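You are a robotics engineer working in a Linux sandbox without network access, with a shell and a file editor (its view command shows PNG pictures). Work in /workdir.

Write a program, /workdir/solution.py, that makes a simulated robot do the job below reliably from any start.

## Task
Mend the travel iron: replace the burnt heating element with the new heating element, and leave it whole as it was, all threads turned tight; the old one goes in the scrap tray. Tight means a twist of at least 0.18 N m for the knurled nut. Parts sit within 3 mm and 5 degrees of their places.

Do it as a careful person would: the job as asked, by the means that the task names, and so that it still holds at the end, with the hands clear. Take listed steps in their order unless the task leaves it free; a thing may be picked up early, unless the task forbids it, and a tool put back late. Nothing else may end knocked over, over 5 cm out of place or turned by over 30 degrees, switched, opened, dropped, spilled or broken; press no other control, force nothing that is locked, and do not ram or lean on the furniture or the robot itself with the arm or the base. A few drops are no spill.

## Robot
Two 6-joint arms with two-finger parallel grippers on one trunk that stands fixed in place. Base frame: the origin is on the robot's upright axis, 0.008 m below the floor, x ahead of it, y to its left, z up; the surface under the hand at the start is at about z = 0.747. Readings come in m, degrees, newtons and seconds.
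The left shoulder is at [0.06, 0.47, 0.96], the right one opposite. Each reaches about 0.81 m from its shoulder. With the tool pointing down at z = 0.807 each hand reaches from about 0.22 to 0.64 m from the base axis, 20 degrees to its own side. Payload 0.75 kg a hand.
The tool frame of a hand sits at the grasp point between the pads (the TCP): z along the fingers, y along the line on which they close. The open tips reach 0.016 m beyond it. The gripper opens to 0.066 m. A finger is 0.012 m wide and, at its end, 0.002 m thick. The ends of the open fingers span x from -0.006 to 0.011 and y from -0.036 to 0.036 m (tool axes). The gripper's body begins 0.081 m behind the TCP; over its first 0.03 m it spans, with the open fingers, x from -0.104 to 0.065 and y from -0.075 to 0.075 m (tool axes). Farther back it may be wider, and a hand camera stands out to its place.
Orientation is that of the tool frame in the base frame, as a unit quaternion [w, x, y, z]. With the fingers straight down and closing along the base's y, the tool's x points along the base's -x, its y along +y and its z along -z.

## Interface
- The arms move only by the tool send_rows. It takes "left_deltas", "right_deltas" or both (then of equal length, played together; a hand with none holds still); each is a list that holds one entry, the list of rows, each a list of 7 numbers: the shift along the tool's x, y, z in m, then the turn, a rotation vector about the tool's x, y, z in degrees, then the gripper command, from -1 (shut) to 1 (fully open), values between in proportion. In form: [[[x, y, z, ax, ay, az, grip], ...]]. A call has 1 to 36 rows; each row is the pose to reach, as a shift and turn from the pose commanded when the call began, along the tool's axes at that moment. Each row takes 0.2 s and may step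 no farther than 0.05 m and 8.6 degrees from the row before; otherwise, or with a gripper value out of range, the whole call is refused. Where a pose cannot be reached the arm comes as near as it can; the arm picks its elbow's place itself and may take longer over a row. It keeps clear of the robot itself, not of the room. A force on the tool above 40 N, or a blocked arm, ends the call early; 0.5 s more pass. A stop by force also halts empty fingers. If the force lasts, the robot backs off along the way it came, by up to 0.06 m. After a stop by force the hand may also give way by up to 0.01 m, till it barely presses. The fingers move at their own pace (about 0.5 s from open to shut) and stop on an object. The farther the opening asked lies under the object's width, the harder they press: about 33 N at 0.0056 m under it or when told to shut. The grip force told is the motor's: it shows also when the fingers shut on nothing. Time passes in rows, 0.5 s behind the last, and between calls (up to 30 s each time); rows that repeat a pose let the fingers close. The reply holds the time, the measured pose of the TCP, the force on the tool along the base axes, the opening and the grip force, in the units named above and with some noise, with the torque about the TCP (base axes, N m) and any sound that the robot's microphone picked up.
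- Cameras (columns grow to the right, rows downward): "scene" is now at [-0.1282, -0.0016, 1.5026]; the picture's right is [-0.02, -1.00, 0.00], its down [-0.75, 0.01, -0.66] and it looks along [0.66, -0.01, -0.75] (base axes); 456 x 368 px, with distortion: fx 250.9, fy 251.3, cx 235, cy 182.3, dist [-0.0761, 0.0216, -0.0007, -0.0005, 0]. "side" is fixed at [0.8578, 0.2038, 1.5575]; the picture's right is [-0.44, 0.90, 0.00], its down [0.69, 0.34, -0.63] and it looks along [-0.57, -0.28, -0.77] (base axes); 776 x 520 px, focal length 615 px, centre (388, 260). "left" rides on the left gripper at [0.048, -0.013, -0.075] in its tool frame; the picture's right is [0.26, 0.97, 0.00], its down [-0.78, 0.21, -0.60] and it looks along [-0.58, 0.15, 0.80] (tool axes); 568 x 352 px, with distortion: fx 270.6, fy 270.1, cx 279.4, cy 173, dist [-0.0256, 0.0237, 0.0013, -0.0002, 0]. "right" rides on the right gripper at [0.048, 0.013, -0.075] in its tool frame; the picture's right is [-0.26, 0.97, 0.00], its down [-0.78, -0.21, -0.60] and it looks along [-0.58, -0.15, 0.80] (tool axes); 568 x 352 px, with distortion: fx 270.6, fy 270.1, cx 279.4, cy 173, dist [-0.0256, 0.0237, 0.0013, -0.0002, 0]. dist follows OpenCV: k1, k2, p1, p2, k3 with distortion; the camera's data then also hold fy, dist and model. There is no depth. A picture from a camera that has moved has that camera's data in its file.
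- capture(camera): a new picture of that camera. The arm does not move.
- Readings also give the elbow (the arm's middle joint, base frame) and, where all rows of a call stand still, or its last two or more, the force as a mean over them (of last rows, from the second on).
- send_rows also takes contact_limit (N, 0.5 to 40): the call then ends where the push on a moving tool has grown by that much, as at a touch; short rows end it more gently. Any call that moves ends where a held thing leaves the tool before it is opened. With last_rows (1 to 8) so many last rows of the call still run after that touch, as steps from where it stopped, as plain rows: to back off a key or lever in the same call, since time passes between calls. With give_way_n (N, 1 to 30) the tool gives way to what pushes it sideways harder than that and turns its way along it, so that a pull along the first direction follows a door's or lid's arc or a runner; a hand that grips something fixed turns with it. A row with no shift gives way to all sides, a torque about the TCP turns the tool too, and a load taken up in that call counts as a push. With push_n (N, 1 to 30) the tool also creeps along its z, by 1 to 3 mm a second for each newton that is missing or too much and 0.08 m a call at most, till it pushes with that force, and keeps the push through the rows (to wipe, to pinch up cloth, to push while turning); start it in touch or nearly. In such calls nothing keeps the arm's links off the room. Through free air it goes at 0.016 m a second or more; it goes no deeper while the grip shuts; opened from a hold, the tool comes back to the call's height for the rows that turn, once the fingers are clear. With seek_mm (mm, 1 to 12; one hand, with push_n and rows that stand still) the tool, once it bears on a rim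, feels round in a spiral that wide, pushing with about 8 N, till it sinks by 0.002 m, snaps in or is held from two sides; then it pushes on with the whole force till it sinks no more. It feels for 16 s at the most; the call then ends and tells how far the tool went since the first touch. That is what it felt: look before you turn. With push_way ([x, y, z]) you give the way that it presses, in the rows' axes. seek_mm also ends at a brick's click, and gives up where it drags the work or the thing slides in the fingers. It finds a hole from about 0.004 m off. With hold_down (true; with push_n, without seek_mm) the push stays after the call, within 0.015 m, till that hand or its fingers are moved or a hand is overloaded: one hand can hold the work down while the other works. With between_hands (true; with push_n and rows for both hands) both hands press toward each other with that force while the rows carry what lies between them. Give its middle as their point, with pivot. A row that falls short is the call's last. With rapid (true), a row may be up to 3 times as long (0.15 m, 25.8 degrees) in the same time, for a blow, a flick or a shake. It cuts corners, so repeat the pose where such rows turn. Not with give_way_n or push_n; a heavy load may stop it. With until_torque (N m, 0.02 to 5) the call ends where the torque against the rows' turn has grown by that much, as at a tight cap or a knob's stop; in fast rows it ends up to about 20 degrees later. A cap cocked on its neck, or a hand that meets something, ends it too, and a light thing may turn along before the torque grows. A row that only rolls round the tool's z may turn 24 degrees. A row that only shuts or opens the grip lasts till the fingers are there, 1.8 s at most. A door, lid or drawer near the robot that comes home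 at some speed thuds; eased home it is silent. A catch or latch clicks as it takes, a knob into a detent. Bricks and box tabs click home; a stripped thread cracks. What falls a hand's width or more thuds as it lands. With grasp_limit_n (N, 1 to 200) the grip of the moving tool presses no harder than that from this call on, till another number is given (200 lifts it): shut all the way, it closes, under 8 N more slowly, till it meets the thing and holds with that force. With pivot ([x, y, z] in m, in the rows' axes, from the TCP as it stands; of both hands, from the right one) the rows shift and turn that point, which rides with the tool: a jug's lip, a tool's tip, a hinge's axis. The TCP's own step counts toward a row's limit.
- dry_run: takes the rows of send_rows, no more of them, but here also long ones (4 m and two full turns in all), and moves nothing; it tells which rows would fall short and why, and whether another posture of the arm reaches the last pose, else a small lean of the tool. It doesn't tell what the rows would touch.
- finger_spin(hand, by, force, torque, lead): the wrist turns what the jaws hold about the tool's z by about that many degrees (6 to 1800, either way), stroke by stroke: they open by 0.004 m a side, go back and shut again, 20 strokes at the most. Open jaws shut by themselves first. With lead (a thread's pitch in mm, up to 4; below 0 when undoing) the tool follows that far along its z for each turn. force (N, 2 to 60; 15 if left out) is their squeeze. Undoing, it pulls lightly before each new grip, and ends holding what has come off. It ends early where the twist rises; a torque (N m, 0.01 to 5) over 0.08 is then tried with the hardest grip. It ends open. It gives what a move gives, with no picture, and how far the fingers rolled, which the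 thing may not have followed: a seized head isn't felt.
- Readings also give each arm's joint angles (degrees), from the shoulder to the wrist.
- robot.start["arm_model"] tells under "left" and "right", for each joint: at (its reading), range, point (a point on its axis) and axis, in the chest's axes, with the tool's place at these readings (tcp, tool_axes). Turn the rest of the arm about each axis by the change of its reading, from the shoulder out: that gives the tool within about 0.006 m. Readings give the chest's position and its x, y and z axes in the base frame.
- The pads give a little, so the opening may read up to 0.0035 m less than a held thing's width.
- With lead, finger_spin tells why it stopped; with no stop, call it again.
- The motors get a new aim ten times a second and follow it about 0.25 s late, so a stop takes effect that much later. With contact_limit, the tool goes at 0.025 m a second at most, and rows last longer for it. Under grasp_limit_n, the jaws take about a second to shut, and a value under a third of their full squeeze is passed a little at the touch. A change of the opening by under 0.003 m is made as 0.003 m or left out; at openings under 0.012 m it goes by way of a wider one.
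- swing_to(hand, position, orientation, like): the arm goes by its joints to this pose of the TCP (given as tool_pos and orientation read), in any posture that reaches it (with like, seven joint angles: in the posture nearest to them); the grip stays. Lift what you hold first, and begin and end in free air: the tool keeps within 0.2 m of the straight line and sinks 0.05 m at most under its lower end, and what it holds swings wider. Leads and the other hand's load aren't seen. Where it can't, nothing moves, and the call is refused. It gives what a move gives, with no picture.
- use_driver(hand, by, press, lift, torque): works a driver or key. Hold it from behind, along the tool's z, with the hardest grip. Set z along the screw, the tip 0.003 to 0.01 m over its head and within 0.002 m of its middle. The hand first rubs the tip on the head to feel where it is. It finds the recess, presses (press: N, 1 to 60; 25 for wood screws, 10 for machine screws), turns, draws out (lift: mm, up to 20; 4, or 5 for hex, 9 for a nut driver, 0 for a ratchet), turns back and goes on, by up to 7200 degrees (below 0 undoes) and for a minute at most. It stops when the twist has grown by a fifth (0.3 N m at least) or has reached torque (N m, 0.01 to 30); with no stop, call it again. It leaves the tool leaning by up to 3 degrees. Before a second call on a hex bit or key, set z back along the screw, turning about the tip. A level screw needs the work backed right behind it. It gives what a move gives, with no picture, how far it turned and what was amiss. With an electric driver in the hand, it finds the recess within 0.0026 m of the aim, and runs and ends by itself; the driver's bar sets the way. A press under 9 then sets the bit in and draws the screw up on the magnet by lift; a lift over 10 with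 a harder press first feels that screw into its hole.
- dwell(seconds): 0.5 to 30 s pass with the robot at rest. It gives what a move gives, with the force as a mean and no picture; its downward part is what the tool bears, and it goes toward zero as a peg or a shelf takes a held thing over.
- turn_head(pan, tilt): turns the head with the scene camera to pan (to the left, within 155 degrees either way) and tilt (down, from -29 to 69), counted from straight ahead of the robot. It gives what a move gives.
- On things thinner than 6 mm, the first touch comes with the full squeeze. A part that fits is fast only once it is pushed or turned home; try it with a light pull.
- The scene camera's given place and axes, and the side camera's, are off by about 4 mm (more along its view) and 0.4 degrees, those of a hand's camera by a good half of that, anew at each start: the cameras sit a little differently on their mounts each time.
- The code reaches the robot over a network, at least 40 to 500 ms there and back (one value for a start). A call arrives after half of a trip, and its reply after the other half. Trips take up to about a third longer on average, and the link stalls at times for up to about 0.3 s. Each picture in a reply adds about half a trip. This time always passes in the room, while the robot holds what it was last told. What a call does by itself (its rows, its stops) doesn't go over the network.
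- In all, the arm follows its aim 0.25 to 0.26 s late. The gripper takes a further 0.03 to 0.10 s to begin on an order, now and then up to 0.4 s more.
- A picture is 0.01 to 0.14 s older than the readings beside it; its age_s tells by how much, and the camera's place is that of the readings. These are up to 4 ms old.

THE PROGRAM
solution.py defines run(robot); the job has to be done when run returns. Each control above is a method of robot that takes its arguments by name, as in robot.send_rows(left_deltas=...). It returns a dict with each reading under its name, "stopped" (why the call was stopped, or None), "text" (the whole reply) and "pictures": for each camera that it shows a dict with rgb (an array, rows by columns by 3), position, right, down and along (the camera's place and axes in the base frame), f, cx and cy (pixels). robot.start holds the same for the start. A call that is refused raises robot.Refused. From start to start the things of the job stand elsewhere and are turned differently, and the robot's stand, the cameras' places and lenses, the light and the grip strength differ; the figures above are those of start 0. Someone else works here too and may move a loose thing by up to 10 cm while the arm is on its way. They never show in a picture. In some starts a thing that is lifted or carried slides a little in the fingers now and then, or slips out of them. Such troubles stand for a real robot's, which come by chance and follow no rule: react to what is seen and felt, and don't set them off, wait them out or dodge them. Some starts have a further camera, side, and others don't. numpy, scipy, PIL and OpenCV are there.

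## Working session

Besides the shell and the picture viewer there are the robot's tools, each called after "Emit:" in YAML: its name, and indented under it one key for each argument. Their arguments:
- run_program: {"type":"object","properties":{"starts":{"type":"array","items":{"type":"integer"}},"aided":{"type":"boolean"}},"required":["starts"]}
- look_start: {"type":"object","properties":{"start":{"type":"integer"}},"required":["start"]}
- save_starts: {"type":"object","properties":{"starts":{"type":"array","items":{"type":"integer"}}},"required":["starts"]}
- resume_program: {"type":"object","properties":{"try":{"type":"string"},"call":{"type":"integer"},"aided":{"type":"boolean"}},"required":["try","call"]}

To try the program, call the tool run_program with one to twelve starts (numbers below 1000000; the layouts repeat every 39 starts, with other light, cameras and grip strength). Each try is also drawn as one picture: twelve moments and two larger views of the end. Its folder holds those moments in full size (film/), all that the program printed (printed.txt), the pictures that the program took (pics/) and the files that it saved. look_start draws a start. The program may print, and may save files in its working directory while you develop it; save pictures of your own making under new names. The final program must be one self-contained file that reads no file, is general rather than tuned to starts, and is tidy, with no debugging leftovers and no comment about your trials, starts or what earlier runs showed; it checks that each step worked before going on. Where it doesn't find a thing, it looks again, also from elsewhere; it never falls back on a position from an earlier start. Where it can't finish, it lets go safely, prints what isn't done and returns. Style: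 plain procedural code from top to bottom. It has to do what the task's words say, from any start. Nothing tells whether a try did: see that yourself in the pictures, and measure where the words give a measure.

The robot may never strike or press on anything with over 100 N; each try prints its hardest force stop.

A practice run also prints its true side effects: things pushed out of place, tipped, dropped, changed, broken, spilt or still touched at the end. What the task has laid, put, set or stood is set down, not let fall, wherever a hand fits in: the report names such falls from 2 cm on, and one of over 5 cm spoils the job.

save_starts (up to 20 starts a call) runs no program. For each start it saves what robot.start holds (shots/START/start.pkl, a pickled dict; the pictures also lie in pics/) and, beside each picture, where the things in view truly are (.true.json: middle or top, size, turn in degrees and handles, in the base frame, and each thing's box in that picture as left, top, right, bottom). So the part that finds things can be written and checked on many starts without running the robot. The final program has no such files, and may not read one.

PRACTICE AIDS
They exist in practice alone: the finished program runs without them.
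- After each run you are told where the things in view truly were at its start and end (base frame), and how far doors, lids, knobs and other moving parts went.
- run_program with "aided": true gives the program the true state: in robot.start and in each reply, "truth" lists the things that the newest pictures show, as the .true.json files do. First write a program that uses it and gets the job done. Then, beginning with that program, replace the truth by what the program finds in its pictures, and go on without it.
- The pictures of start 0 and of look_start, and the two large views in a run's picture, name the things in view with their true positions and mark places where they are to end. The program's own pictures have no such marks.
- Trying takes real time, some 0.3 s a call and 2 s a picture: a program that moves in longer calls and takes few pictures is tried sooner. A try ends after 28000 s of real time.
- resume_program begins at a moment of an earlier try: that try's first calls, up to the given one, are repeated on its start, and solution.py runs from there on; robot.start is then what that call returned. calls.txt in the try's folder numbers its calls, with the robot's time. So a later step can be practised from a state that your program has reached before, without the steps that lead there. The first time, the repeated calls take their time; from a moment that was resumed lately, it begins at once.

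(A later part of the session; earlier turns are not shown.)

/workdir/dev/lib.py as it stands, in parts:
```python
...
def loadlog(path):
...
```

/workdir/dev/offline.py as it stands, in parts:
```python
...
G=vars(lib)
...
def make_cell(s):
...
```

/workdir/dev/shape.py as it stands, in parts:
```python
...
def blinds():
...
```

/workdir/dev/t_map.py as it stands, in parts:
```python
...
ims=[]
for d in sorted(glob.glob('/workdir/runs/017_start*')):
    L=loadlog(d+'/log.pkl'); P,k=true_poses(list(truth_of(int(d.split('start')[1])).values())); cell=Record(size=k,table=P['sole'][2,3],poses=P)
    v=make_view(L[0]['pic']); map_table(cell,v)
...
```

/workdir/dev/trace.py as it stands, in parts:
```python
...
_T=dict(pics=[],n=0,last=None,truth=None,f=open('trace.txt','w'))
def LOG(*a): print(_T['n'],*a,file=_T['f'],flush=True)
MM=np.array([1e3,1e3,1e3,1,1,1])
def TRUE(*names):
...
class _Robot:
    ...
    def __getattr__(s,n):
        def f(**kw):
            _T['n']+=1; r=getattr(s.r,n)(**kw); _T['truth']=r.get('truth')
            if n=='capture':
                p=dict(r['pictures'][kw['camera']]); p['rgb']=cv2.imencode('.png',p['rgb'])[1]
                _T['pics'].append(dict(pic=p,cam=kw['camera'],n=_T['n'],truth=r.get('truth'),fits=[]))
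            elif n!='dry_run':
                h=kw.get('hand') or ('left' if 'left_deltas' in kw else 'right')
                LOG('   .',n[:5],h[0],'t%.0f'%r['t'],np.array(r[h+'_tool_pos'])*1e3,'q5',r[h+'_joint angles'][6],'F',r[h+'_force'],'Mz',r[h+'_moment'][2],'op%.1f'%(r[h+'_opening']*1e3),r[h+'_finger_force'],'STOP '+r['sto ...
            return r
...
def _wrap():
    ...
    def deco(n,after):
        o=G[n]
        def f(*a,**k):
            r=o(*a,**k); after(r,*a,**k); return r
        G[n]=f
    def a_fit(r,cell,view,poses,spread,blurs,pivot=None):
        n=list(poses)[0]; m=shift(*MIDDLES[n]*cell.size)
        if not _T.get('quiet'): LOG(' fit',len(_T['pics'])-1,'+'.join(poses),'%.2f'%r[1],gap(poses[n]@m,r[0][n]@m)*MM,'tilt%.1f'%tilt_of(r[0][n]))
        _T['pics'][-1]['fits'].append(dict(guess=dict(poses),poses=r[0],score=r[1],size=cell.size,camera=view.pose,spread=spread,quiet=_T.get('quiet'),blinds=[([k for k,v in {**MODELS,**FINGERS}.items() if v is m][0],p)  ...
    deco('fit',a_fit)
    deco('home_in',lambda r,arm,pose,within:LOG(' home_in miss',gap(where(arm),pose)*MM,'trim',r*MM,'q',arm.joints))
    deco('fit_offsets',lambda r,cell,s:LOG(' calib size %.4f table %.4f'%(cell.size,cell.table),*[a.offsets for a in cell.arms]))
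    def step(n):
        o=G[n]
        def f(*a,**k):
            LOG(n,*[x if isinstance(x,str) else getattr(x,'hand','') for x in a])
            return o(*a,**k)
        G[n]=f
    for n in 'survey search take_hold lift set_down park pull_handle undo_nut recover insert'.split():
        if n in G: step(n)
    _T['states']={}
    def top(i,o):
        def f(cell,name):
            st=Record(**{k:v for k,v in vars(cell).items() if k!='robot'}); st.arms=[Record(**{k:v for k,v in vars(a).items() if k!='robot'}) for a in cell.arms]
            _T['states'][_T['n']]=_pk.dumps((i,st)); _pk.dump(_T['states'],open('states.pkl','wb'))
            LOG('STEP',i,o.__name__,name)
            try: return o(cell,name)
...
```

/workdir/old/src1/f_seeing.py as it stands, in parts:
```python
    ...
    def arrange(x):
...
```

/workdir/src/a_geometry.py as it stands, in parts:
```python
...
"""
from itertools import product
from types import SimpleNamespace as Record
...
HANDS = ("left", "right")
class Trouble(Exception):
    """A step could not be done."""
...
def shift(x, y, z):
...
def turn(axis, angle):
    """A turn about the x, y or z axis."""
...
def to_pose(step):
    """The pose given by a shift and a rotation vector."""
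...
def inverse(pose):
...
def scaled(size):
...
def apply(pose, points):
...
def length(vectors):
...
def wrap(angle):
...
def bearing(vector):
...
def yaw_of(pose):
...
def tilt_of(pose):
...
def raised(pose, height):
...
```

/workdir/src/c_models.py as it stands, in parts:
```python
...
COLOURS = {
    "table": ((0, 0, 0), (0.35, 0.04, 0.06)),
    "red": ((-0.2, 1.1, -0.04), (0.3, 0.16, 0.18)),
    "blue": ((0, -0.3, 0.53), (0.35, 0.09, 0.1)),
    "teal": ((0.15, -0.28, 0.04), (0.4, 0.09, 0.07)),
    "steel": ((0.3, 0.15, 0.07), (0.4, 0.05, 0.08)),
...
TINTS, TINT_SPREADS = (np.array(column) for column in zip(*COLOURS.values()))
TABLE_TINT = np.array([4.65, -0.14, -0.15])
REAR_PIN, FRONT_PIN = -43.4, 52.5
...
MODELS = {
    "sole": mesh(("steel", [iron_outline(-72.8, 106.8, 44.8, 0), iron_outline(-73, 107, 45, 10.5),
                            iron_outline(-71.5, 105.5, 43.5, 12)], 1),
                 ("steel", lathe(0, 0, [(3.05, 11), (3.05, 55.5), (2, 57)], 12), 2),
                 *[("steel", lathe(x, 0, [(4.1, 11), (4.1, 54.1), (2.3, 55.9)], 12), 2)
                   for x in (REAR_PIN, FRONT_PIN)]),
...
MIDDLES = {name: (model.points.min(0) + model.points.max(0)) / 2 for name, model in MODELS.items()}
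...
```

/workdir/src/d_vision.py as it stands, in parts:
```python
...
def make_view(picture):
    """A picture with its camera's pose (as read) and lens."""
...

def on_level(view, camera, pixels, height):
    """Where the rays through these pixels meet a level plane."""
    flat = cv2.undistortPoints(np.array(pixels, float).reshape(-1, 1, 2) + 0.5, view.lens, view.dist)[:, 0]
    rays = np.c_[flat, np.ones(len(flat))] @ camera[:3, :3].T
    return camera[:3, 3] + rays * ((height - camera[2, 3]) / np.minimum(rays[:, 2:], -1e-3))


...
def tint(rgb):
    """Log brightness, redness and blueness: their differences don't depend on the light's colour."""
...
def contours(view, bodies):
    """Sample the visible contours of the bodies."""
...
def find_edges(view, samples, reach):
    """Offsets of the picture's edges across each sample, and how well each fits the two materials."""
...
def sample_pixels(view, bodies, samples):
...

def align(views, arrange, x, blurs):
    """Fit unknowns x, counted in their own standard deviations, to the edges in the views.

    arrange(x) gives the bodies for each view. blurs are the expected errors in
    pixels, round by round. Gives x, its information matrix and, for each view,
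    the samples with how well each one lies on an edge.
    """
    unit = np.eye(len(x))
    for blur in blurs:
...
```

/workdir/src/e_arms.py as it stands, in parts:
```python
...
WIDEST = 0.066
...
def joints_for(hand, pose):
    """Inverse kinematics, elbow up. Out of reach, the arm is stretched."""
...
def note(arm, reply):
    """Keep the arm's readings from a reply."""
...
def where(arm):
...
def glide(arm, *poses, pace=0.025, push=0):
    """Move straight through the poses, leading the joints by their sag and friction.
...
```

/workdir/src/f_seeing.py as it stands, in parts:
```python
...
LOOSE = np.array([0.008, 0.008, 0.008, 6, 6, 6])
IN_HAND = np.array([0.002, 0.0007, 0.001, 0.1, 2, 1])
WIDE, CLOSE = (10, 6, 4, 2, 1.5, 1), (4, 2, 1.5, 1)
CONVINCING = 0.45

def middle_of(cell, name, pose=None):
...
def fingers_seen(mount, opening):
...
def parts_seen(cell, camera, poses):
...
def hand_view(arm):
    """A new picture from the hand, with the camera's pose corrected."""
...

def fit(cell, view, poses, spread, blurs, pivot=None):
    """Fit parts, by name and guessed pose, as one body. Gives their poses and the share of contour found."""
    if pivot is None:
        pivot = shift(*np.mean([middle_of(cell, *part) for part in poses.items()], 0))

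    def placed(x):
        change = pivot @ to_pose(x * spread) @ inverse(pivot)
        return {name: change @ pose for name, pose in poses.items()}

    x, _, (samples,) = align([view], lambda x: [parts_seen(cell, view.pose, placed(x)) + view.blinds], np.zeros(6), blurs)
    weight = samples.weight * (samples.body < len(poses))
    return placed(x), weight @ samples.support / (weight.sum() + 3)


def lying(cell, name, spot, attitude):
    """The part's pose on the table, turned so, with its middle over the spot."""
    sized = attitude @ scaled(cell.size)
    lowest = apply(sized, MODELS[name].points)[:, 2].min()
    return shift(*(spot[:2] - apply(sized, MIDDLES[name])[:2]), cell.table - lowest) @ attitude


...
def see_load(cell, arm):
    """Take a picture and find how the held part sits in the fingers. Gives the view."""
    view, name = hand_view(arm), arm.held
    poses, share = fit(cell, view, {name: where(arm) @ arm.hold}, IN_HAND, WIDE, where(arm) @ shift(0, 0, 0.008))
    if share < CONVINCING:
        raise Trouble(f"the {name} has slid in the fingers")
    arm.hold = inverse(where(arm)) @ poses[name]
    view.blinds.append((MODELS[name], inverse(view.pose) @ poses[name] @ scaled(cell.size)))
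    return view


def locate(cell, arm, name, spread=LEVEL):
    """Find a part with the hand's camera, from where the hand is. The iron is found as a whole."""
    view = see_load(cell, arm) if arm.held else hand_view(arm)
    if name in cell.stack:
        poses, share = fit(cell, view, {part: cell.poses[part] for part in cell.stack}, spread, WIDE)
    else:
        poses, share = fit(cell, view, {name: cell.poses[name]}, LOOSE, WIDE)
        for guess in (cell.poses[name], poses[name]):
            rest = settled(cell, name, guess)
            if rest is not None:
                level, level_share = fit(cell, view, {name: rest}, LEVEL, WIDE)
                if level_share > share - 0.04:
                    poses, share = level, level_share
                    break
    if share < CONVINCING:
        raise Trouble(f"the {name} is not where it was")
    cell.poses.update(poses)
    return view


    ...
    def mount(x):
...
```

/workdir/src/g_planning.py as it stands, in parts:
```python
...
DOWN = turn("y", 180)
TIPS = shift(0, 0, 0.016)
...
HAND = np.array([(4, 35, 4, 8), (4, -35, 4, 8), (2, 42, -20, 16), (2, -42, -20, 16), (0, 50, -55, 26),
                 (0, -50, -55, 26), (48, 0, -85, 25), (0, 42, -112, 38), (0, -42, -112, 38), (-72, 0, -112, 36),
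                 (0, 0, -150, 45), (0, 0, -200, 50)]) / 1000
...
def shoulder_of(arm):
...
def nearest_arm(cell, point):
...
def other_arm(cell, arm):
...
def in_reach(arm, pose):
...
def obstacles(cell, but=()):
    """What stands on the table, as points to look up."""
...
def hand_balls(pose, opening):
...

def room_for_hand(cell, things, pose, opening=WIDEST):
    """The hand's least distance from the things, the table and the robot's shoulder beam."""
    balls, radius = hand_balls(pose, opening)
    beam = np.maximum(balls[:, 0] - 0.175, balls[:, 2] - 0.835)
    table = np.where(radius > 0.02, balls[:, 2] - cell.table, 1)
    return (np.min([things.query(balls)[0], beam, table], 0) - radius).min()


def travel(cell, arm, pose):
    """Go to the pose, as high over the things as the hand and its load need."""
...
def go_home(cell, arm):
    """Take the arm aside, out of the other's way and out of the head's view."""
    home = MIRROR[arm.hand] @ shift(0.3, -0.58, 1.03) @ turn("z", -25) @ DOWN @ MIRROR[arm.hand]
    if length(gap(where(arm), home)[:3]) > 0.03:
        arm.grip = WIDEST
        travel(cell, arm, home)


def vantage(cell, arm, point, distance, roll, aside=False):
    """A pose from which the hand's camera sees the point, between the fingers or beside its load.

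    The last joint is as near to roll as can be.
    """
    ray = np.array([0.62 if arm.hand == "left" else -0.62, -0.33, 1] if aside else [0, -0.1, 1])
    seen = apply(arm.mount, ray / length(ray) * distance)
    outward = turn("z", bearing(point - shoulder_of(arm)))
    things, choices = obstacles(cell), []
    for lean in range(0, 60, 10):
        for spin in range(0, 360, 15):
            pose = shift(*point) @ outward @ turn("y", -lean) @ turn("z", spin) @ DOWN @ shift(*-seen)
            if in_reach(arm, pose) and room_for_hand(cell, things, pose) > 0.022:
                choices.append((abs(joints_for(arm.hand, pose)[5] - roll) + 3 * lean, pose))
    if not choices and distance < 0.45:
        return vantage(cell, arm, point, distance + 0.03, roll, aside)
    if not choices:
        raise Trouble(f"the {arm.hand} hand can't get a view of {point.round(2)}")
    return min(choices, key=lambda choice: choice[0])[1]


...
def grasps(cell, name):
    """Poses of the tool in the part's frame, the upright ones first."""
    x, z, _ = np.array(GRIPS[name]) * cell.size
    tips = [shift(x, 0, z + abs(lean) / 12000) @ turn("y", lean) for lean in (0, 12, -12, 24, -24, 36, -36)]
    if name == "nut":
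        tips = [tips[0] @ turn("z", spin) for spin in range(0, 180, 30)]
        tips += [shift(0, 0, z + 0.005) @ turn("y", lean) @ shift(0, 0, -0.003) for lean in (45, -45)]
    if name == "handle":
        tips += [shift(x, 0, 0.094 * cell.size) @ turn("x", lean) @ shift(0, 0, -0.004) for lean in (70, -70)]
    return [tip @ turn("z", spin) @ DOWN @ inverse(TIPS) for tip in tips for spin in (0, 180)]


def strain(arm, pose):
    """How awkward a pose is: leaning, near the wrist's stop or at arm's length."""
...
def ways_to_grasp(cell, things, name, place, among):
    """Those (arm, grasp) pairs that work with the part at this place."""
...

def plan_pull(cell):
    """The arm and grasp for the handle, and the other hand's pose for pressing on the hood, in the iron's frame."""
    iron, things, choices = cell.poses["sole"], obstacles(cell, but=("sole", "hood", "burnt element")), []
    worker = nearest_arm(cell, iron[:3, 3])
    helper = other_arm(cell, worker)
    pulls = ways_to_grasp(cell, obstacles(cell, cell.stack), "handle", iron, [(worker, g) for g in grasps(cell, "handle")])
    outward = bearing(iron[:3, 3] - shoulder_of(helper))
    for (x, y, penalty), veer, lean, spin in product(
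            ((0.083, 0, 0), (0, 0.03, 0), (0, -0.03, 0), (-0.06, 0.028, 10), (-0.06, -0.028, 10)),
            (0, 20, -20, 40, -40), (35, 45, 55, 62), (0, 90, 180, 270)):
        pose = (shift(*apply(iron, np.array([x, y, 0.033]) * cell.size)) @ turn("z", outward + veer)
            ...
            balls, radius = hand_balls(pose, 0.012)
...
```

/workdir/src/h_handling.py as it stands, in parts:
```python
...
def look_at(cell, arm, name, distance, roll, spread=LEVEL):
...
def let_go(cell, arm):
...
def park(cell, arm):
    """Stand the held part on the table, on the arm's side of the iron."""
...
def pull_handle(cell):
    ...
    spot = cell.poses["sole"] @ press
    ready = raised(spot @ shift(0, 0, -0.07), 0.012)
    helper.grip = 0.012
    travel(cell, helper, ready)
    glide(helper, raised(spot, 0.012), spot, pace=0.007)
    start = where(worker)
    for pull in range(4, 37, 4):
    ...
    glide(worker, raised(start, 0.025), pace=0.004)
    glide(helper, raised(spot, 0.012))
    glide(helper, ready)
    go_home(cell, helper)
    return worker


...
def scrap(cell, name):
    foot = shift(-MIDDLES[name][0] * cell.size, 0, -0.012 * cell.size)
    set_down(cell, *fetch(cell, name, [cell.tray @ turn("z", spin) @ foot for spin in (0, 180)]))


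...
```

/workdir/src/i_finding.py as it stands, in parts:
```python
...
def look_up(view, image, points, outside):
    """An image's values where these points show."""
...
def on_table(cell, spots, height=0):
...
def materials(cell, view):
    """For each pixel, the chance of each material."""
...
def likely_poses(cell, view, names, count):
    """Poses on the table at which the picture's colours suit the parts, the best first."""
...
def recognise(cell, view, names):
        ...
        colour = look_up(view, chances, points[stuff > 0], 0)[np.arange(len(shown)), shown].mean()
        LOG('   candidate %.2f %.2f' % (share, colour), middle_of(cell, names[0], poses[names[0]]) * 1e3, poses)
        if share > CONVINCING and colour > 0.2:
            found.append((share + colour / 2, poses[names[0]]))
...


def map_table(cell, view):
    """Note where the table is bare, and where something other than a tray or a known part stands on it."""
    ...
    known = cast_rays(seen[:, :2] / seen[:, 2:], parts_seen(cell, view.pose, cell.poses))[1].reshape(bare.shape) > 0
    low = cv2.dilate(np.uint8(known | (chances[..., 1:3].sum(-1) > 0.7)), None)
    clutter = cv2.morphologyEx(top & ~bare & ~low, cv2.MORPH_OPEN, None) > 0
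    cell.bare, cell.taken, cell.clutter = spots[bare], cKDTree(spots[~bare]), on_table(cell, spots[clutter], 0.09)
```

```bash
cd /workdir && python3 - <<'E'
p='src/c_models.py'; s=open(p).read()
s=s.replace('"red": ((-0.2, 1.1, -0.04), (0.3, 0.16, 0.18))','"red": ((-0.35, 1.1, -0.06), (0.3, 0.14, 0.18))').replace('"blue": ((0, -0.3, 0.53)','"blue": ((-0.2, -0.32, 0.52)').replace('[4.65, -0.14, -0.15]','[4.7, -0.11, -0.13]')
open(p,'w').write(s)

p='src/f_seeing.py'; s=open(p).read()
a=s.index('def fit(cell'); b=s.index('def lying')
s=s[:a]+'''def fit(cell, view, poses, spread, pivot=None):
    """Fit parts, by name and guessed pose, as one body. Gives their poses and the share of contour found."""
    if pivot is None:
        pivot = shift(*np.mean([middle_of(cell, *part) for part in poses.items()], 0))
    others = view.blinds + parts_seen(cell, view.pose, {name: cell.poses[name] for name in cell.stack if name not in poses})

    def placed(x):
        change = pivot @ to_pose(x * spread) @ inverse(pivot)
        return {name: change @ pose for name, pose in poses.items()}

    x, (samples,) = align([view], lambda x: parts_seen(cell, view.pose, placed(x)) + others)
    weight = samples.weight * (samples.body < len(poses))
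    return placed(x), weight @ samples.support / (weight.sum() + 3)


'''+s[b:]
s=s.replace(", WIDE)",")").replace(", WIDE, ",", ").replace("WIDE, CLOSE = (10, 6, 4, 2, 1.5, 1), (4, 2, 1.5, 1)\n","")
s=s.replace("x, _, _ = align(views, lambda x: [fingers_seen(mount(x), WIDEST)] * len(views), np.zeros(6))","x, _ = align(views, lambda x: fingers_seen(mount(x), WIDEST))")
s=s.replace("IN_HAND = np.array([0.002, 0.0007, 0.001, 0.1, 2, 1])","IN_HAND = np.array([0.001, 0.0005, 0.0001, 0.05, 0.2, 1])\nSLIDING = np.array([0.005, 0.0005, 0.004, 0.5, 10, 2])")
s=s.replace('''    poses, share = fit(cell, view, {name: where(arm) @ arm.hold}, IN_HAND, where(arm) @ shift(0, 0, 0.008))
''','''    fits = [fit(cell, view, {name: where(arm) @ arm.hold}, spread, where(arm) @ shift(0, 0, 0.008))
            for spread in (IN_HAND, SLIDING)]
    poses, share = fits[int(fits[1][1] > fits[0][1] + 0.08)]
''')
s=s.replace('''    view.blinds.append((MODELS[name], inverse(view.pose) @ poses[name] @ scaled(cell.size)))
''','''    view.blinds += parts_seen(cell, view.pose, poses)
''')
s=s.replace('''        raise Trouble(f"the {name} is not where it was")
''','''        cell.lost.add("sole" if name in cell.stack else name)
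        raise Trouble(f"the {name} is not where it was")
''')
open(p,'w').write(s)

p='src/d_vision.py'; s=open(p).read()
a=s.index('def align(')
s=s[:a]+'''def align(views, arrange):
    """Fit six unknowns, counted in their own standard deviations, to the edges in the views.

    arrange gives the bodies for any values of them. Gives the values and, for
    each view, the contour samples with how well each one lies on an edge.
    """
    x = np.zeros(6)
    for blur in (10, 6, 4, 2, 1.5, 1):
        bodies, varied = arrange(x), [arrange(x + nudge) for nudge in 0.01 * np.eye(6)]
        found = [contours(view, bodies) for view in views]
        for view, s in zip(views, found):
            s.offset, s.fit = find_edges(view, s, int(3 * blur + 2)) if len(s.pixel) else np.zeros((2, 0, 1))
            s.slope = np.stack([((sample_pixels(view, v, s) - s.pixel) * s.normal).sum(1) * 100 for v in varied], 1)
        step = np.zeros(6)
        for width in np.linspace(blur, 0.7 * blur, 6):
            information, pull = np.eye(6), -x
            for s in found:
                near = s.fit * np.exp(-0.5 * ((s.offset - (s.slope @ step)[:, None]) / width) ** 2)
                s.support = near.sum(1) / (near.sum(1) + 0.15)
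                trust = s.weight * s.support / (1 + width ** 2)
                information += s.slope.T @ (s.slope * trust[:, None])
                pull = pull + s.slope.T @ (trust * (near * s.offset).sum(1) / (near.sum(1) + 1e-9))
            step = np.linalg.solve(information, pull)
        x = x + step
    return x, found


'''
s=s.replace("def on_level(view, camera, pixels, height):","def on_level(view, pixels, height):").replace('''@ camera[:3, :3].T
    return camera[:3, 3] + rays * ((height - camera[2, 3])''','''@ view.pose[:3, :3].T
    return view.pose[:3, 3] + rays * ((height - view.pose[2, 3])''')
open(p,'w').write(s)

p='src/g_planning.py'; s=open(p).read()
s=s.replace('''        arm.grip = WIDEST
        travel(cell, arm, home)''','''        travel(cell, arm, home)''')
s=s.replace('''                choices.append((abs(joints_for(arm.hand, pose)[5] - roll) + 3 * lean, pose))
''','''                hidden = room_over_beam(np.linspace((pose @ arm.mount)[:3, 3], point - [0.07, 0, 0], 30)).min() < 0
                choices.append((abs(joints_for(arm.hand, pose)[5] - roll) + 3 * lean + 200 * hidden, pose))
''')
s=s.replace('''def room_for_hand(''','''def room_over_beam(points):
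    """Distance from the beam that carries the robot's shoulders."""
    return np.maximum(points[:, 0] - 0.175, points[:, 2] - 0.835)


def room_for_hand(''').replace('''    beam = np.maximum(balls[:, 0] - 0.175, balls[:, 2] - 0.835)
''','').replace("[things.query(balls)[0], beam, table]","[things.query(balls)[0], room_over_beam(balls), table]").replace("the table and the robot's shoulder beam","the table and the beam")
s=s.replace('''        tips += [shift(x, 0, 0.094 * cell.size) @ turn("x", lean) @ shift(0, 0, -0.004) for lean in (70, -70)]
''','''        tips += [shift(x, 0, 0.094 * cell.size) @ turn("x", lean) @ shift(0, 0, -depth)
                 for lean, depth in ((18, 0.013), (-18, 0.013), (70, 0.004), (-70, 0.004))]
''')
a=s.index('def plan_pull')
s=s[:a]+'''def way_out(arm, pose):
    """Poses by which a hand leaves the iron toward its own shoulder."""
    back = np.append((shoulder_of(arm) - pose[:3, 3])[:2], 0)
    clear = raised(pose @ shift(0, 0, -0.04), 0.012)
    return [raised(pose, 0.012), clear] + [shift(*back / length(back) * far) @ raised(clear, far / 3) for far in (0.05, 0.12)]


def plan_pull(cell):
    """The arm and grasp for the handle, and the other hand's pose for pressing on the hood, in the iron's frame."""
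    iron, things, choices = cell.poses["sole"], obstacles(cell, but=cell.stack[:3]), []
    worker = nearest_arm(cell, iron[:3, 3])
    helper = other_arm(cell, worker)
    pulls = ways_to_grasp(cell, obstacles(cell, cell.stack), "handle", iron, [(worker, g) for g in grasps(cell, "handle")])
    outward = bearing(iron[:3, 3] - shoulder_of(helper))
    for (x, y, penalty), veer, lean, spin in product(
            ((0.083, 0, 5), (0.01, 0.029, 0), (0.01, -0.029, 0), (-0.055, 0.028, 10), (-0.055, -0.028, 10)),
            (0, 20, -20, 40, -40), (25, 35, 45, 55, 62), (0, 90, 180, 270)):
        pose = (shift(*apply(iron, np.array([x, y, 0.034]) * cell.size)) @ turn("z", outward + veer)
                @ turn("y", -lean) @ turn("z", spin) @ DOWN @ inverse(TIPS))
        path = [pose] + way_out(helper, pose)
        if all(in_reach(helper, step) and room_for_hand(cell, things, step, 0.008) > 0.005 for step in path):
            balls = np.array([hand_balls(step, 0.008)[0] for step in path])
            for _, grasp in pulls:
                apart = min((length(balls[:, :, None] - hand_balls(raised(iron @ grasp, height), 0.025)[0])
                             - HAND[:, 3] - HAND[:, 3:]).min() for height in (0, 0.03))
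                choices.append((penalty + abs(veer) / 4 + strain(helper, pose) / 2 + strain(worker, iron @ grasp)
                                + 100 * length(pose[:3, 3] - shoulder_of(helper)) + 2000 * max(0, 0.025 - apart),
                                grasp, inverse(iron) @ pose))
                LOGP(choices[-1][0], x, y, veer, lean, spin, round(apart * 1e3), round(tilt_of(grasp @ DOWN)))
    if not choices:
        raise Trouble("the hands can't both reach the iron")
    return worker, *min(choices, key=lambda choice: choice[0])[1:]


'''
open(p,'w').write(s)

p='src/i_finding.py'; s=open(p).read()
s=s.replace(", WIDE)",")").replace("colour > 0.2:","colour > 0.27:").replace("* 1e3, poses)","* 1e3)")
s=s.replace('''    low = cv2.dilate(np.uint8(known | (chances[..., 1:3].sum(-1) > 0.7)), None)
    clutter = cv2.morphologyEx(top & ~bare & ~low, cv2.MORPH_OPEN, None) > 0
''','''    flat = chances[..., [list(COLOURS).index(stuff) for stuff in ("red", "cloth", "blue", "black")]].sum(-1) > 0.5
    clutter = cv2.morphologyEx(top & ~bare & ~cv2.dilate(np.uint8(known | flat), None), cv2.MORPH_OPEN, None) > 0
''')
s+='''def red_patches(cell, view):
    """The red patches on the table, the most tray-like first: pose, and how far the shape is from a tray's."""
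    bare, patches = materials(cell, view)[..., 0], []
    red = cv2.morphologyEx(np.uint8(tint(view.rgb)[..., 1] > 0.55), cv2.MORPH_OPEN, None)
    for border in cv2.findContours(red, cv2.RETR_EXTERNAL, cv2.CHAIN_APPROX_NONE)[0]:
        rim = cv2.convexHull(np.float32(on_level(view, border, cell.table + 0.01)[:, :2] * 1000))
        middle, sides, angle = cv2.minAreaRect(rim)
        pose = shift(*np.array(middle) / 1000, cell.table + 0.005) @ turn("z", angle + 90 * (sides[0] < sides[1]))
        around = on_table(cell, (middle + 1.3 * (rim[:, 0] - middle)) / 1000)
        if min(sides) > 20 and look_up(view, bare, around, 0).mean() > 0.25:
            misfit = abs(max(sides) / 200 - 1), abs(min(sides) / 120 - 1), 1 - cv2.contourArea(rim) / np.prod(sides)
            patches.append((pose, max(misfit)))
    return sorted(patches, key=lambda patch: patch[1])


def head_view(cell):
    for arm in cell.arms:
        go_home(cell, arm)
    cell.robot.turn_head(pan=0, tilt=52)
    return make_view(cell.robot.capture(camera="scene")["pictures"]["scene"])


def look_for(cell, words, last, glimpses, find):
    """Look with the hands till find gives a pose: at its last place, where the head glimpses it, then all over."""
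    def spots():
        yield from last
        yield from glimpses(head_view(cell))
        yield from ((x, y) for y in (0.1, 0.3, 0.5, -0.1, -0.3, -0.5) for x in (0.3, 0.5))

    for spot, roll in zip(spots(), cycle((0, 90, -90))):
        point = on_table(cell, np.clip(spot[:2], (0.22, -0.7), (0.65, 0.7)), 0.02)
        arm = nearest_arm(cell, point)
        go_home(cell, other_arm(cell, arm))
        arm.grip = WIDEST
        travel(cell, arm, vantage(cell, arm, point, 0.33, roll))
        pose = find(hand_view(arm))
        if pose is not None:
            return pose
    raise Trouble(f"the {words} is nowhere to be seen")


def find_tray(cell):
    cell.tray = look_for(cell, "scrap tray", [] if cell.tray is None else [cell.tray[:3, 3]],
                         lambda view: [pose[:3, 3] for pose, _ in red_patches(cell, view)[:2] * 2],
                         lambda view: next((pose for pose, misfit in red_patches(cell, view) if misfit < 0.17), None))


def search(cell, name):
    """Find a loose part, or the sole with all that is on it, wherever it has got to."""
    names, last = cell.stack if name == "sole" else [name], cell.poses.get(name)
    pose = look_for(cell, name, [] if last is None else [middle_of(cell, name)],
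                    lambda view: [middle_of(cell, name, pose) for pose in likely_poses(cell, view, names, 5)],
                    lambda view: recognise(cell, view, names))
    if name == "sole":
        pose = lying(cell, name, middle_of(cell, name, pose), turn("z", yaw_of(pose)))
    if name == "handle" and pose[:3, 0] @ last[:3, 0] < 0:
        pose = pose @ shift(2 * MIDDLES[name][0] * cell.size, 0, 0) @ turn("z", 180)
    if name == "nut":
        pose = pose @ turn("z", bearing(-pose[2, :2]))
    cell.poses.update(dict.fromkeys(names, pose))
    look_at(cell, nearest_arm(cell, middle_of(cell, name)), name, 0.22, 0, LOOSE)
    cell.lost.discard(name)


'''
open(p,'w').write(s)

p='src/h_handling.py'; s=open(p).read()
s=s.replace('''    ready = raised(spot @ shift(0, 0, -0.07), 0.012)
    helper.grip = 0.012
    travel(cell, helper, ready)
    glide(helper, raised(spot, 0.012), spot, pace=0.007)
''','''    path = way_out(helper, spot)
    helper.grip = 0.008
    travel(cell, helper, path[-1])
    glide(helper, *path[-2::-1], spot, pace=0.012)
''').replace('''    glide(helper, raised(spot, 0.012))
    glide(helper, ready)
''','''    glide(helper, spot)
    glide(helper, *path, pace=0.015)
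''')
s=s.replace('''    foot = shift(-MIDDLES''','''    find_tray(cell)
    foot = shift(-MIDDLES''')
open(p,'w').write(s)
E
cat > src/j_job.py <<'E'
# ---------------------------------------------------------------- the job

def survey(cell, name):
    search(cell, name)
    map_table(cell, head_view(cell))


STEPS = (
    ("finding the iron", search, "sole"),
    ("measuring the arms against the iron", calibrate, "nut"),
    ("finding the new element", survey, "new element"),
    ("pulling the handle off", take_off, "handle"),
    ("undoing the nut", take_off, "nut"),
    ("lifting the hood off", take_off, "hood"),
    ("putting the burnt element in the scrap tray", scrap, "burnt element"),
    ("fitting the new element", put_on, "new element"),
    ("fitting the hood", put_on, "hood"),
    ("starting the nut on its thread", put_on, "nut"),
    ("turning the nut tight", tighten, "nut"),
    ("pressing the handle home", put_on, "handle"),
)


def begin(robot):
    cell = Record(robot=robot, arms=[], poses={}, size=1.0, table=0.745, lost=set(), tray=None, clutter=np.zeros((0, 3)),
                  stack=["sole", "burnt element", "hood", "nut", "handle"])
    for hand in HANDS:
        arm = Record(robot=robot, hand=hand, offsets=np.zeros(6), grip=WIDEST, held=None, jolted=True)
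        note(arm, robot.start)
        arm.mount = arm.stated_mount = inverse(where(arm)) @ make_view(robot.start["pictures"][hand]).pose
        cell.arms.append(arm)
    return cell


def on_pins(cell, name):
    own = inverse(cell.poses["sole"]) @ cell.poses[name]
    off = apply(own - np.eye(4), MIDDLES[name] * cell.size)
    return (length(off[:2]) < 0.005 and abs(off[2]) < (0.012 if name in ("nut", "handle") else 0.004)
            and tilt_of(own) < 10 and (name == "nut" or abs(yaw_of(own)) < 5))


def recover(cell):
    """After trouble, empty the hands and find what has been lost."""
    for arm in cell.arms:
        if arm.held and arm.opening > 0.008:
            park(cell, arm)
        elif arm.grip < WIDEST:
            cell.lost |= {arm.held} - {None}
            let_go(cell, arm)
    for name in [name for name in MODELS if name in cell.lost]:
        search(cell, name)
        if name not in cell.stack and on_pins(cell, name):
            cell.stack.append(name)
            cell.poses[name] = cell.poses["sole"]


def run(robot):
    cell = begin(robot)
    for words, step, name in STEPS:
        for attempt in range(3):
            try:
                if attempt:
                    recover(cell)
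                step(cell, name)
                break
            except Trouble as trouble:
                LOG('CAUGHT', trouble)
        else:
            break
    for arm in cell.arms:
        go_home(cell, arm)
E
python3 - <<'E'
p='/workdir/dev/trace.py'; s=open(p).read()
s=s.replace("def a_fit(r,cell,view,poses,spread,blurs,pivot=None):","def a_fit(r,cell,view,poses,spread,pivot=None):")
s=s.replace("""'tilt%.1f'%tilt_of(r[0][n]))""","""'tilt%.1f'%tilt_of(r[0][n]),*['ERR %s %.0f t%d'%((apply(r[0][n],MIDDLES[n]*cell.size)-t['centre'])*1e3,wrap(yaw_of(r[0][n])-t['yaw']),t['tilt']) for t in _T['truth'] or [] if n.split()[0] in t['name']])""")
s=s.replace("    deco('fit',a_fit)\n","""    deco('fit',a_fit)
    rec=G['recognise']
    def recognise(*a):
        _T['quiet']=True
        try: return rec(*a)
        finally: _T['quiet']=False
    G['recognise']=recognise
""").replace("'survey search take_hold","'find_tray search take_hold").replace("MM=np.array","def LOGP(*a): pass\nMM=np.array")
s=s.replace("elif n!='dry_run':","elif n not in('dry_run','turn_head'):")
open(p,'w').write(s)
E
cat > dev/t_pull.py <<'E'
import lib
from lib import *
from offline import make_cell
C=[]; lib.LOGP=lambda *a:C.append(a)
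for s in range(39):
    cell=make_cell(s); C.clear()
    try: w,g,p=plan_pull(cell)
    except Trouble as e: print(s,e); continue
    h=other_arm(cell,w); print(s,w.hand[0],'%.0f'%min(C)[0],min(C)[1:],joints_for(h.hand,cell.poses['sole']@p).round())
E
cd dev; python3 t_pull.py
```

```text
0 r 106 (-0.055, -0.028, -20, 45, 90, 28, 12) [ 44.  33. 113. 106.  22. -40.]
1 l 106 (0.01, -0.029, 20, 62, 270, 26, 0) [ 47.  51.  90. 128.  31. -56.]
2 l 109 (0.083, 0, 20, 45, 270, 29, 12) [38. 48. 81. 66. 26.  1.]
3 l 129 (0.01, -0.029, 20, 62, 270, 21, 12) [ 45.  62.  62.  96.  24. -21.]
4 r 120 (-0.055, 0.028, -20, 55, 90, 50, 0) [53. 64. 53. 63. 22. 14.]
5 l 94 (0.083, 0, 20, 45, 270, 24, 0) [ 55.  32. 117. 123.  20. -52.]
6 l 104 (0.083, 0, 20, 45, 270, 37, 0) [54. 48. 82. 67. 23.  2.]
7 l 100 (0.083, 0, 20, 45, 270, 24, 0) [ 58.  41.  99.  94.  19. -24.]
8 l 117 (0.01, -0.029, 20, 62, 270, 21, 0) [ 61.  62.  66. 104.  25. -29.]
9 l 98 (0.01, -0.029, 20, 62, 270, 25, 0) [ 50.  45. 103. 134.  36. -64.]
10 l 109 (0.083, 0, 20, 55, 270, 40, 0) [ 61.  51.  83. 112.  19. -36.]
11 l 93 (0.083, 0, 20, 55, 180, 26, 0) [ 44.  39. 114. 122.  37.  28.]
12 l 105 (0.083, 0, 20, 55, 270, 26, 0) [ 44.  52.  81.  94.  28. -26.]
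13 l 105 (0.083, 0, 20, 45, 270, 35, 0) [53. 49. 78. 61. 25.  9.]
14 l 95 (0.083, 0, -20, 45, 270, 27, 0) [  68.   34.  110. -102.   22. -144.]
15 r 97 (-0.055, -0.028, -20, 45, 180, 24, 0) [ 43.  36. 109. 101.  24.  52.]
16 l 105 (0.083, 0, 20, 45, 270, 29, 0) [54. 49. 78. 61. 23.  9.]
17 l 96 (0.083, 0, 20, 55, 270, 29, 0) [ 47.  39. 109. 117.  33. -55.]
18 r 112 (-0.055, -0.028, 20, 55, 270, 26, 0) [  65.   48.   92. -111.   27.   43.]
19 l 111 (0.083, 0, 20, 45, 270, 23, 0) [48. 56. 65. 48. 25. 26.]
20 l 116 (0.083, 0, -20, 55, 90, 27, 0) [ 66.  66.  50. -57.  18. -23.]
21 l 98 (0.083, 0, 20, 45, 270, 35, 0) [ 46.  40. 100.  93.  20. -25.]
22 r 111 (-0.055, -0.028, -20, 62, 90, 35, 0) [ 43.  47.  96. 119.  37. -54.]
23 l 106 (0.083, 0, 20, 35, 270, 25, 12) [42. 42. 90. 46. 24. 22.]
24 l 95 (0.083, 0, 20, 45, 270, 26, 0) [ 59.  36. 109. 111.  18. -39.]
25 r 105 (-0.055, -0.028, 20, 45, 270, 28, 0) [ 67.  43.  91. -78.  20.   7.]
26 l 105 (0.083, 0, 20, 55, 180, 31, 0) [ 60.  47.  96. 130.  23.  35.]
27 r 104 (-0.055, -0.028, 20, 45, 180, 24, 0) [ 64.  40.  96. -85.  17. -78.]
28 l 103 (0.083, 0, 20, 45, 270, 22, 0) [ 61.  40.  98.  89.  18. -18.]
29 l 101 (0.083, 0, 20, 55, 270, 30, 0) [ 43.  46.  94. 105.  30. -40.]
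30 r 106 (-0.055, -0.028, 20, 45, 180, 26, 0) [  60.   48.   82.  -65.   16. -100.]
31 l 100 (0.083, 0, 20, 55, 270, 27, 0) [ 50.  44.  96. 107.  31. -42.]
32 r 120 (-0.055, -0.028, 20, 45, 270, 28, 12) [ 57.  47.  85. -72.  19.   1.]
33 l 101 (0.083, 0, 20, 35, 180, 29, 12) [ 42.  33. 108.  66.  19.  89.]
34 l 99 (0.083, 0, 40, 55, 180, 28, 0) [ 46.  38. 118. 108.  43.  29.]
35 l 105 (0.083, 0, 20, 35, 270, 24, 12) [46. 37. 96. 48. 22. 20.]
36 l 108 (0.083, 0, -20, 45, 90, 33, 0) [ 60.  48.  82. -66.  21.  -5.]
37 r 117 (-0.055, 0.028, 0, 35, 270, 24, 18) [ 53.  45.  79.  -1.  21. -88.]
38 l 92 (0.083, 0, 20, 45, 180, 27, 0) [ 57.  33. 115. 119.  20.  41.]
```

```bash
cd /workdir && python3 dev/build.py dev/trace.py
```

```text
1418 lines
```

Emit:
run_program:
  starts: [17,0]
  aided: true

```text
start 17: the program crashed; ended at 0 s after 0 calls; force stops 0; side effects: none; picture: runs/021_start17/film.png
truly, at the start (base frame, m): travel iron sole plate middle [0.331, 0.058, 0.773], turned -77.0 degrees; new heating element middle [0.376, -0.245, 0.764], turned -40.0 degrees; travel iron hood middle [0.331, 0.058, 0.773], turned -77.0 degrees; knurled nut middle [0.327, 0.075, 0.795], turned 12.0 degrees; travel iron handle middle [0.328, 0.071, 0.819], turned -77.0 degrees; scrap top [0.336, 0.315, 0.75], turned -81.0 degrees; scrap tray middle [0.336, 0.315, 0.751], turned -81.0 degrees; spares tray middle [0.345, -0.219, 0.751], turned -94.0 degrees
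truly, at the end (base frame, m): travel iron sole plate middle [0.331, 0.058, 0.773], turned -77.0 degrees; new heating element middle [0.376, -0.245, 0.764], turned -40.0 degrees; travel iron hood middle [0.331, 0.058, 0.773], turned -77.0 degrees; knurled nut middle [0.327, 0.075, 0.795], turned 12.0 degrees; travel iron handle middle [0.328, 0.071, 0.819], turned -77.0 degrees; scrap top [0.336, 0.315, 0.75], turned -81.0 degrees; scrap tray middle [0.336, 0.315, 0.751], turned -81.0 degrees; spares tray middle [0.345, -0.219, 0.751], turned -94.0 degrees
Traceback (most recent call last):
  File "solution.py", line 1414, in run
    try: o(_Robot(robot))
         ~^^^^^^^^^^^^^^^
  File "solution.py", line 1334, in run
    step(cell, name)
    ~~~~^^^^^^^^^^^^
  File "solution.py", line 1399, in f
    try: return o(cell,name)
                ~^^^^^^^^^^^
  File "solution.py", line 1257, in search
    pose = look_for(cell, name, [] if last is None else [middle_of(cell, name)],
  File "solution.py", line 1236, in look_for
    for spot, roll in zip(spots(), cycle((0, 90, -90))):
                                   ^^^^^
NameError: name 'cycle' is not defined

start 0: the program crashed; ended at 0 s after 0 calls; force stops 0; side effects: none; picture: runs/021_start0/film.png
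truly, at the start (base frame, m): travel iron sole plate middle [0.387, -0.016, 0.775], turned -101.0 degrees; new heating element middle [0.364, -0.343, 0.768], turned -93.0 degrees; travel iron hood middle [0.387, -0.016, 0.775], turned -101.0 degrees; knurled nut middle [0.39, 0.0, 0.795], turned -8.0 degrees; travel iron handle middle [0.389, -0.004, 0.819], turned -101.0 degrees; scrap top [0.525, 0.181, 0.754], turned -100.0 degrees; spares tray middle [0.395, -0.367, 0.755], turned -103.0 degrees; scrap tray middle [0.525, 0.181, 0.754], turned -100.0 degrees
truly, at the end (base frame, m): travel iron sole plate middle [0.387, -0.016, 0.775], turned -101.0 degrees; new heating element middle [0.364, -0.343, 0.768], turned -93.0 degrees; travel iron hood middle [0.387, -0.016, 0.775], turned -101.0 degrees; knurled nut middle [0.39, 0.0, 0.795], turned -8.0 degrees; travel iron handle middle [0.389, -0.004, 0.819], turned -101.0 degrees; scrap top [0.525, 0.181, 0.754], turned -100.0 degrees; spares tray middle [0.395, -0.367, 0.755], turned -103.0 degrees; scrap tray middle [0.525, 0.181, 0.754], turned -100.0 degrees
Traceback (most recent call last):
  File "solution.py", line 1414, in run
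    try: o(_Robot(robot))
         ~^^^^^^^^^^^^^^^
  File "solution.py", line 1334, in run
    step(cell, name)
    ~~~~^^^^^^^^^^^^
  File "solution.py", line 1399, in f
    try: return o(cell,name)
                ~^^^^^^^^^^^
  File "solution.py", line 1257, in search
    pose = look_for(cell, name, [] if last is None else [middle_of(cell, name)],
  File "solution.py", line 1236, in look_for
    for spot, roll in zip(spots(), cycle((0, 90, -90))):
                                   ^^^^^
NameError: name 'cycle' is not defined
```

```bash
cd /workdir && sed -i 's/^from itertools import product/from itertools import cycle, product/' src/a_geometry.py && cat >> dev/build.py <<'E'
import dis,builtins
code=compile(s,'solution.py','exec'); stored={i.argval for i in dis.get_instructions(code) if i.opname=='STORE_NAME'}; used=set()
def walk(c):
    used.update(i.argval for i in dis.get_instructions(c) if i.opname in('LOAD_GLOBAL','LOAD_NAME'))
    for k in c.co_consts:
        if hasattr(k,'co_code'): walk(k)
walk(code); print('undefined',used-stored-set(dir(builtins))-{'_RESUME'},'unused',stored-used-{'run','__doc__'})
E
python3 dev/build.py dev/trace.py; cd dev; python3 - <<'E'
from lib import *
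cell=Record(table=.742)
def rep(v,truth):
    t=[t for t in truth if t['name']=='scrap tray']
    return [('%.2f'%m,)+(('%.0f'%(1e3*length(p[:2,3]-t[0]['centre'][:2])),'%.0f'%(wrap(2*(yaw_of(p)-t[0]['yaw']))/2)) if t else ()) for p,m in red_patches(cell,v)]
for d in sorted(glob.glob('/workdir/runs/017_start*')):
    L=loadlog(d+'/log.pkl'); print(d[-7:],*[rep(make_view(L[i]['pic']),L[i]['truth'])[:2] for i in (0,1,2)])
E
```

```text
1418 lines
undefined set() unused set()
_start0 [('0.09',)] [] []
_start1 [('0.08', '12', '0')] [] [('0.41', '532', '85')]
start14 [('0.02', '2', '0')] [] []
start18 [('0.07',)] [] [('0.79', '197', '-70')]
start19 [('0.11', '4', '-0')] [('0.75', '665', '63')] []
start33 [('0.06', '11', '-0')] [] []
_start5 [('0.09', '6', '-1')] [('0.72', '117', '47')] [('0.06', '27', '0')]
_start6 [('0.09', '19', '1')] [] [('0.35', '19', '-0')]
_start7 [('0.04', '8', '0')] [('0.08',)] [('0.08', '33', '3')]
_start9 [('0.10', '12', '-0')] [('0.18', '44', '3')] []
```

Emit:
run_program:
  starts: [17,0]
  aided: true

```text
start 17: the program ran to its end; ended at 678 s after 287 calls; force stops 0; side effects: none; picture: runs/022_start17/film.png
truly, at the start (base frame, m): travel iron sole plate middle [0.331, 0.058, 0.773], turned -77.0 degrees; new heating element middle [0.376, -0.245, 0.764], turned -40.0 degrees; travel iron hood middle [0.331, 0.058, 0.773], turned -77.0 degrees; knurled nut middle [0.327, 0.075, 0.795], turned 12.0 degrees; travel iron handle middle [0.328, 0.071, 0.819], turned -77.0 degrees; scrap top [0.336, 0.315, 0.75], turned -81.0 degrees; scrap tray middle [0.336, 0.315, 0.751], turned -81.0 degrees; spares tray middle [0.345, -0.219, 0.751], turned -94.0 degrees
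truly, at the end (base frame, m): travel iron sole plate middle [0.33, 0.064, 0.773], turned -77.0 degrees; new heating element middle [0.33, 0.07, 0.763], turned -77.0 degrees; travel iron hood middle [0.33, 0.063, 0.773], turned -77.0 degrees; knurled nut middle [0.265, 0.45, 0.751], turned -6.0 degrees; travel iron handle middle [0.446, 0.199, 0.777], turned 81.0 degrees; burnt heating element middle [0.335, 0.312, 0.757], turned -81.0 degrees; scrap top [0.336, 0.315, 0.75], turned -81.0 degrees; small orange t-shirt middle [0.559, 0.652, 0.779], its own corners (two of the hem, then the upper outer ends) [[0.476, 0.639, 0.751], [0.544, 0.655, 0.75], [0.601, 0.546, 0.749], [0.504, 0.727, 0.749]], the middle of its top edge [0.635, 0.623, 0.753], 20% lying open; scrap tray middle [0.336, 0.315, 0.751], turned -81.0 degrees; ironing tub middle [0.643, 0.637, 0.782], turned -92.0 degrees

start 0: the program ran to its end; ended at 635 s after 277 calls; force stops 0; side effects: ti nut is still touched; picture: runs/022_start0/film.png
truly, at the start (base frame, m): travel iron sole plate middle [0.387, -0.016, 0.775], turned -101.0 degrees; new heating element middle [0.364, -0.343, 0.768], turned -93.0 degrees; travel iron hood middle [0.387, -0.016, 0.775], turned -101.0 degrees; knurled nut middle [0.39, 0.0, 0.795], turned -8.0 degrees; travel iron handle middle [0.389, -0.004, 0.819], turned -101.0 degrees; scrap top [0.525, 0.181, 0.754], turned -100.0 degrees; spares tray middle [0.395, -0.367, 0.755], turned -103.0 degrees; scrap tray middle [0.525, 0.181, 0.754], turned -100.0 degrees
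truly, at the end (base frame, m): travel iron sole plate middle [0.387, -0.018, 0.775], turned -99.0 degrees; new heating element middle [0.388, -0.013, 0.765], turned -99.0 degrees; travel iron hood middle [0.41, -0.03, 0.786], turned -105.0 degrees; knurled nut middle [0.304, -0.578, 1.018], turned -17.0 degrees; travel iron handle middle [0.273, -0.165, 0.778], turned 80.0 degrees; burnt heating element middle [0.524, 0.179, 0.76], turned -100.0 degrees; scrap top [0.525, 0.18, 0.754], turned -100.0 degrees; spares tray middle [0.395, -0.367, 0.755], turned -103.0 degrees
```

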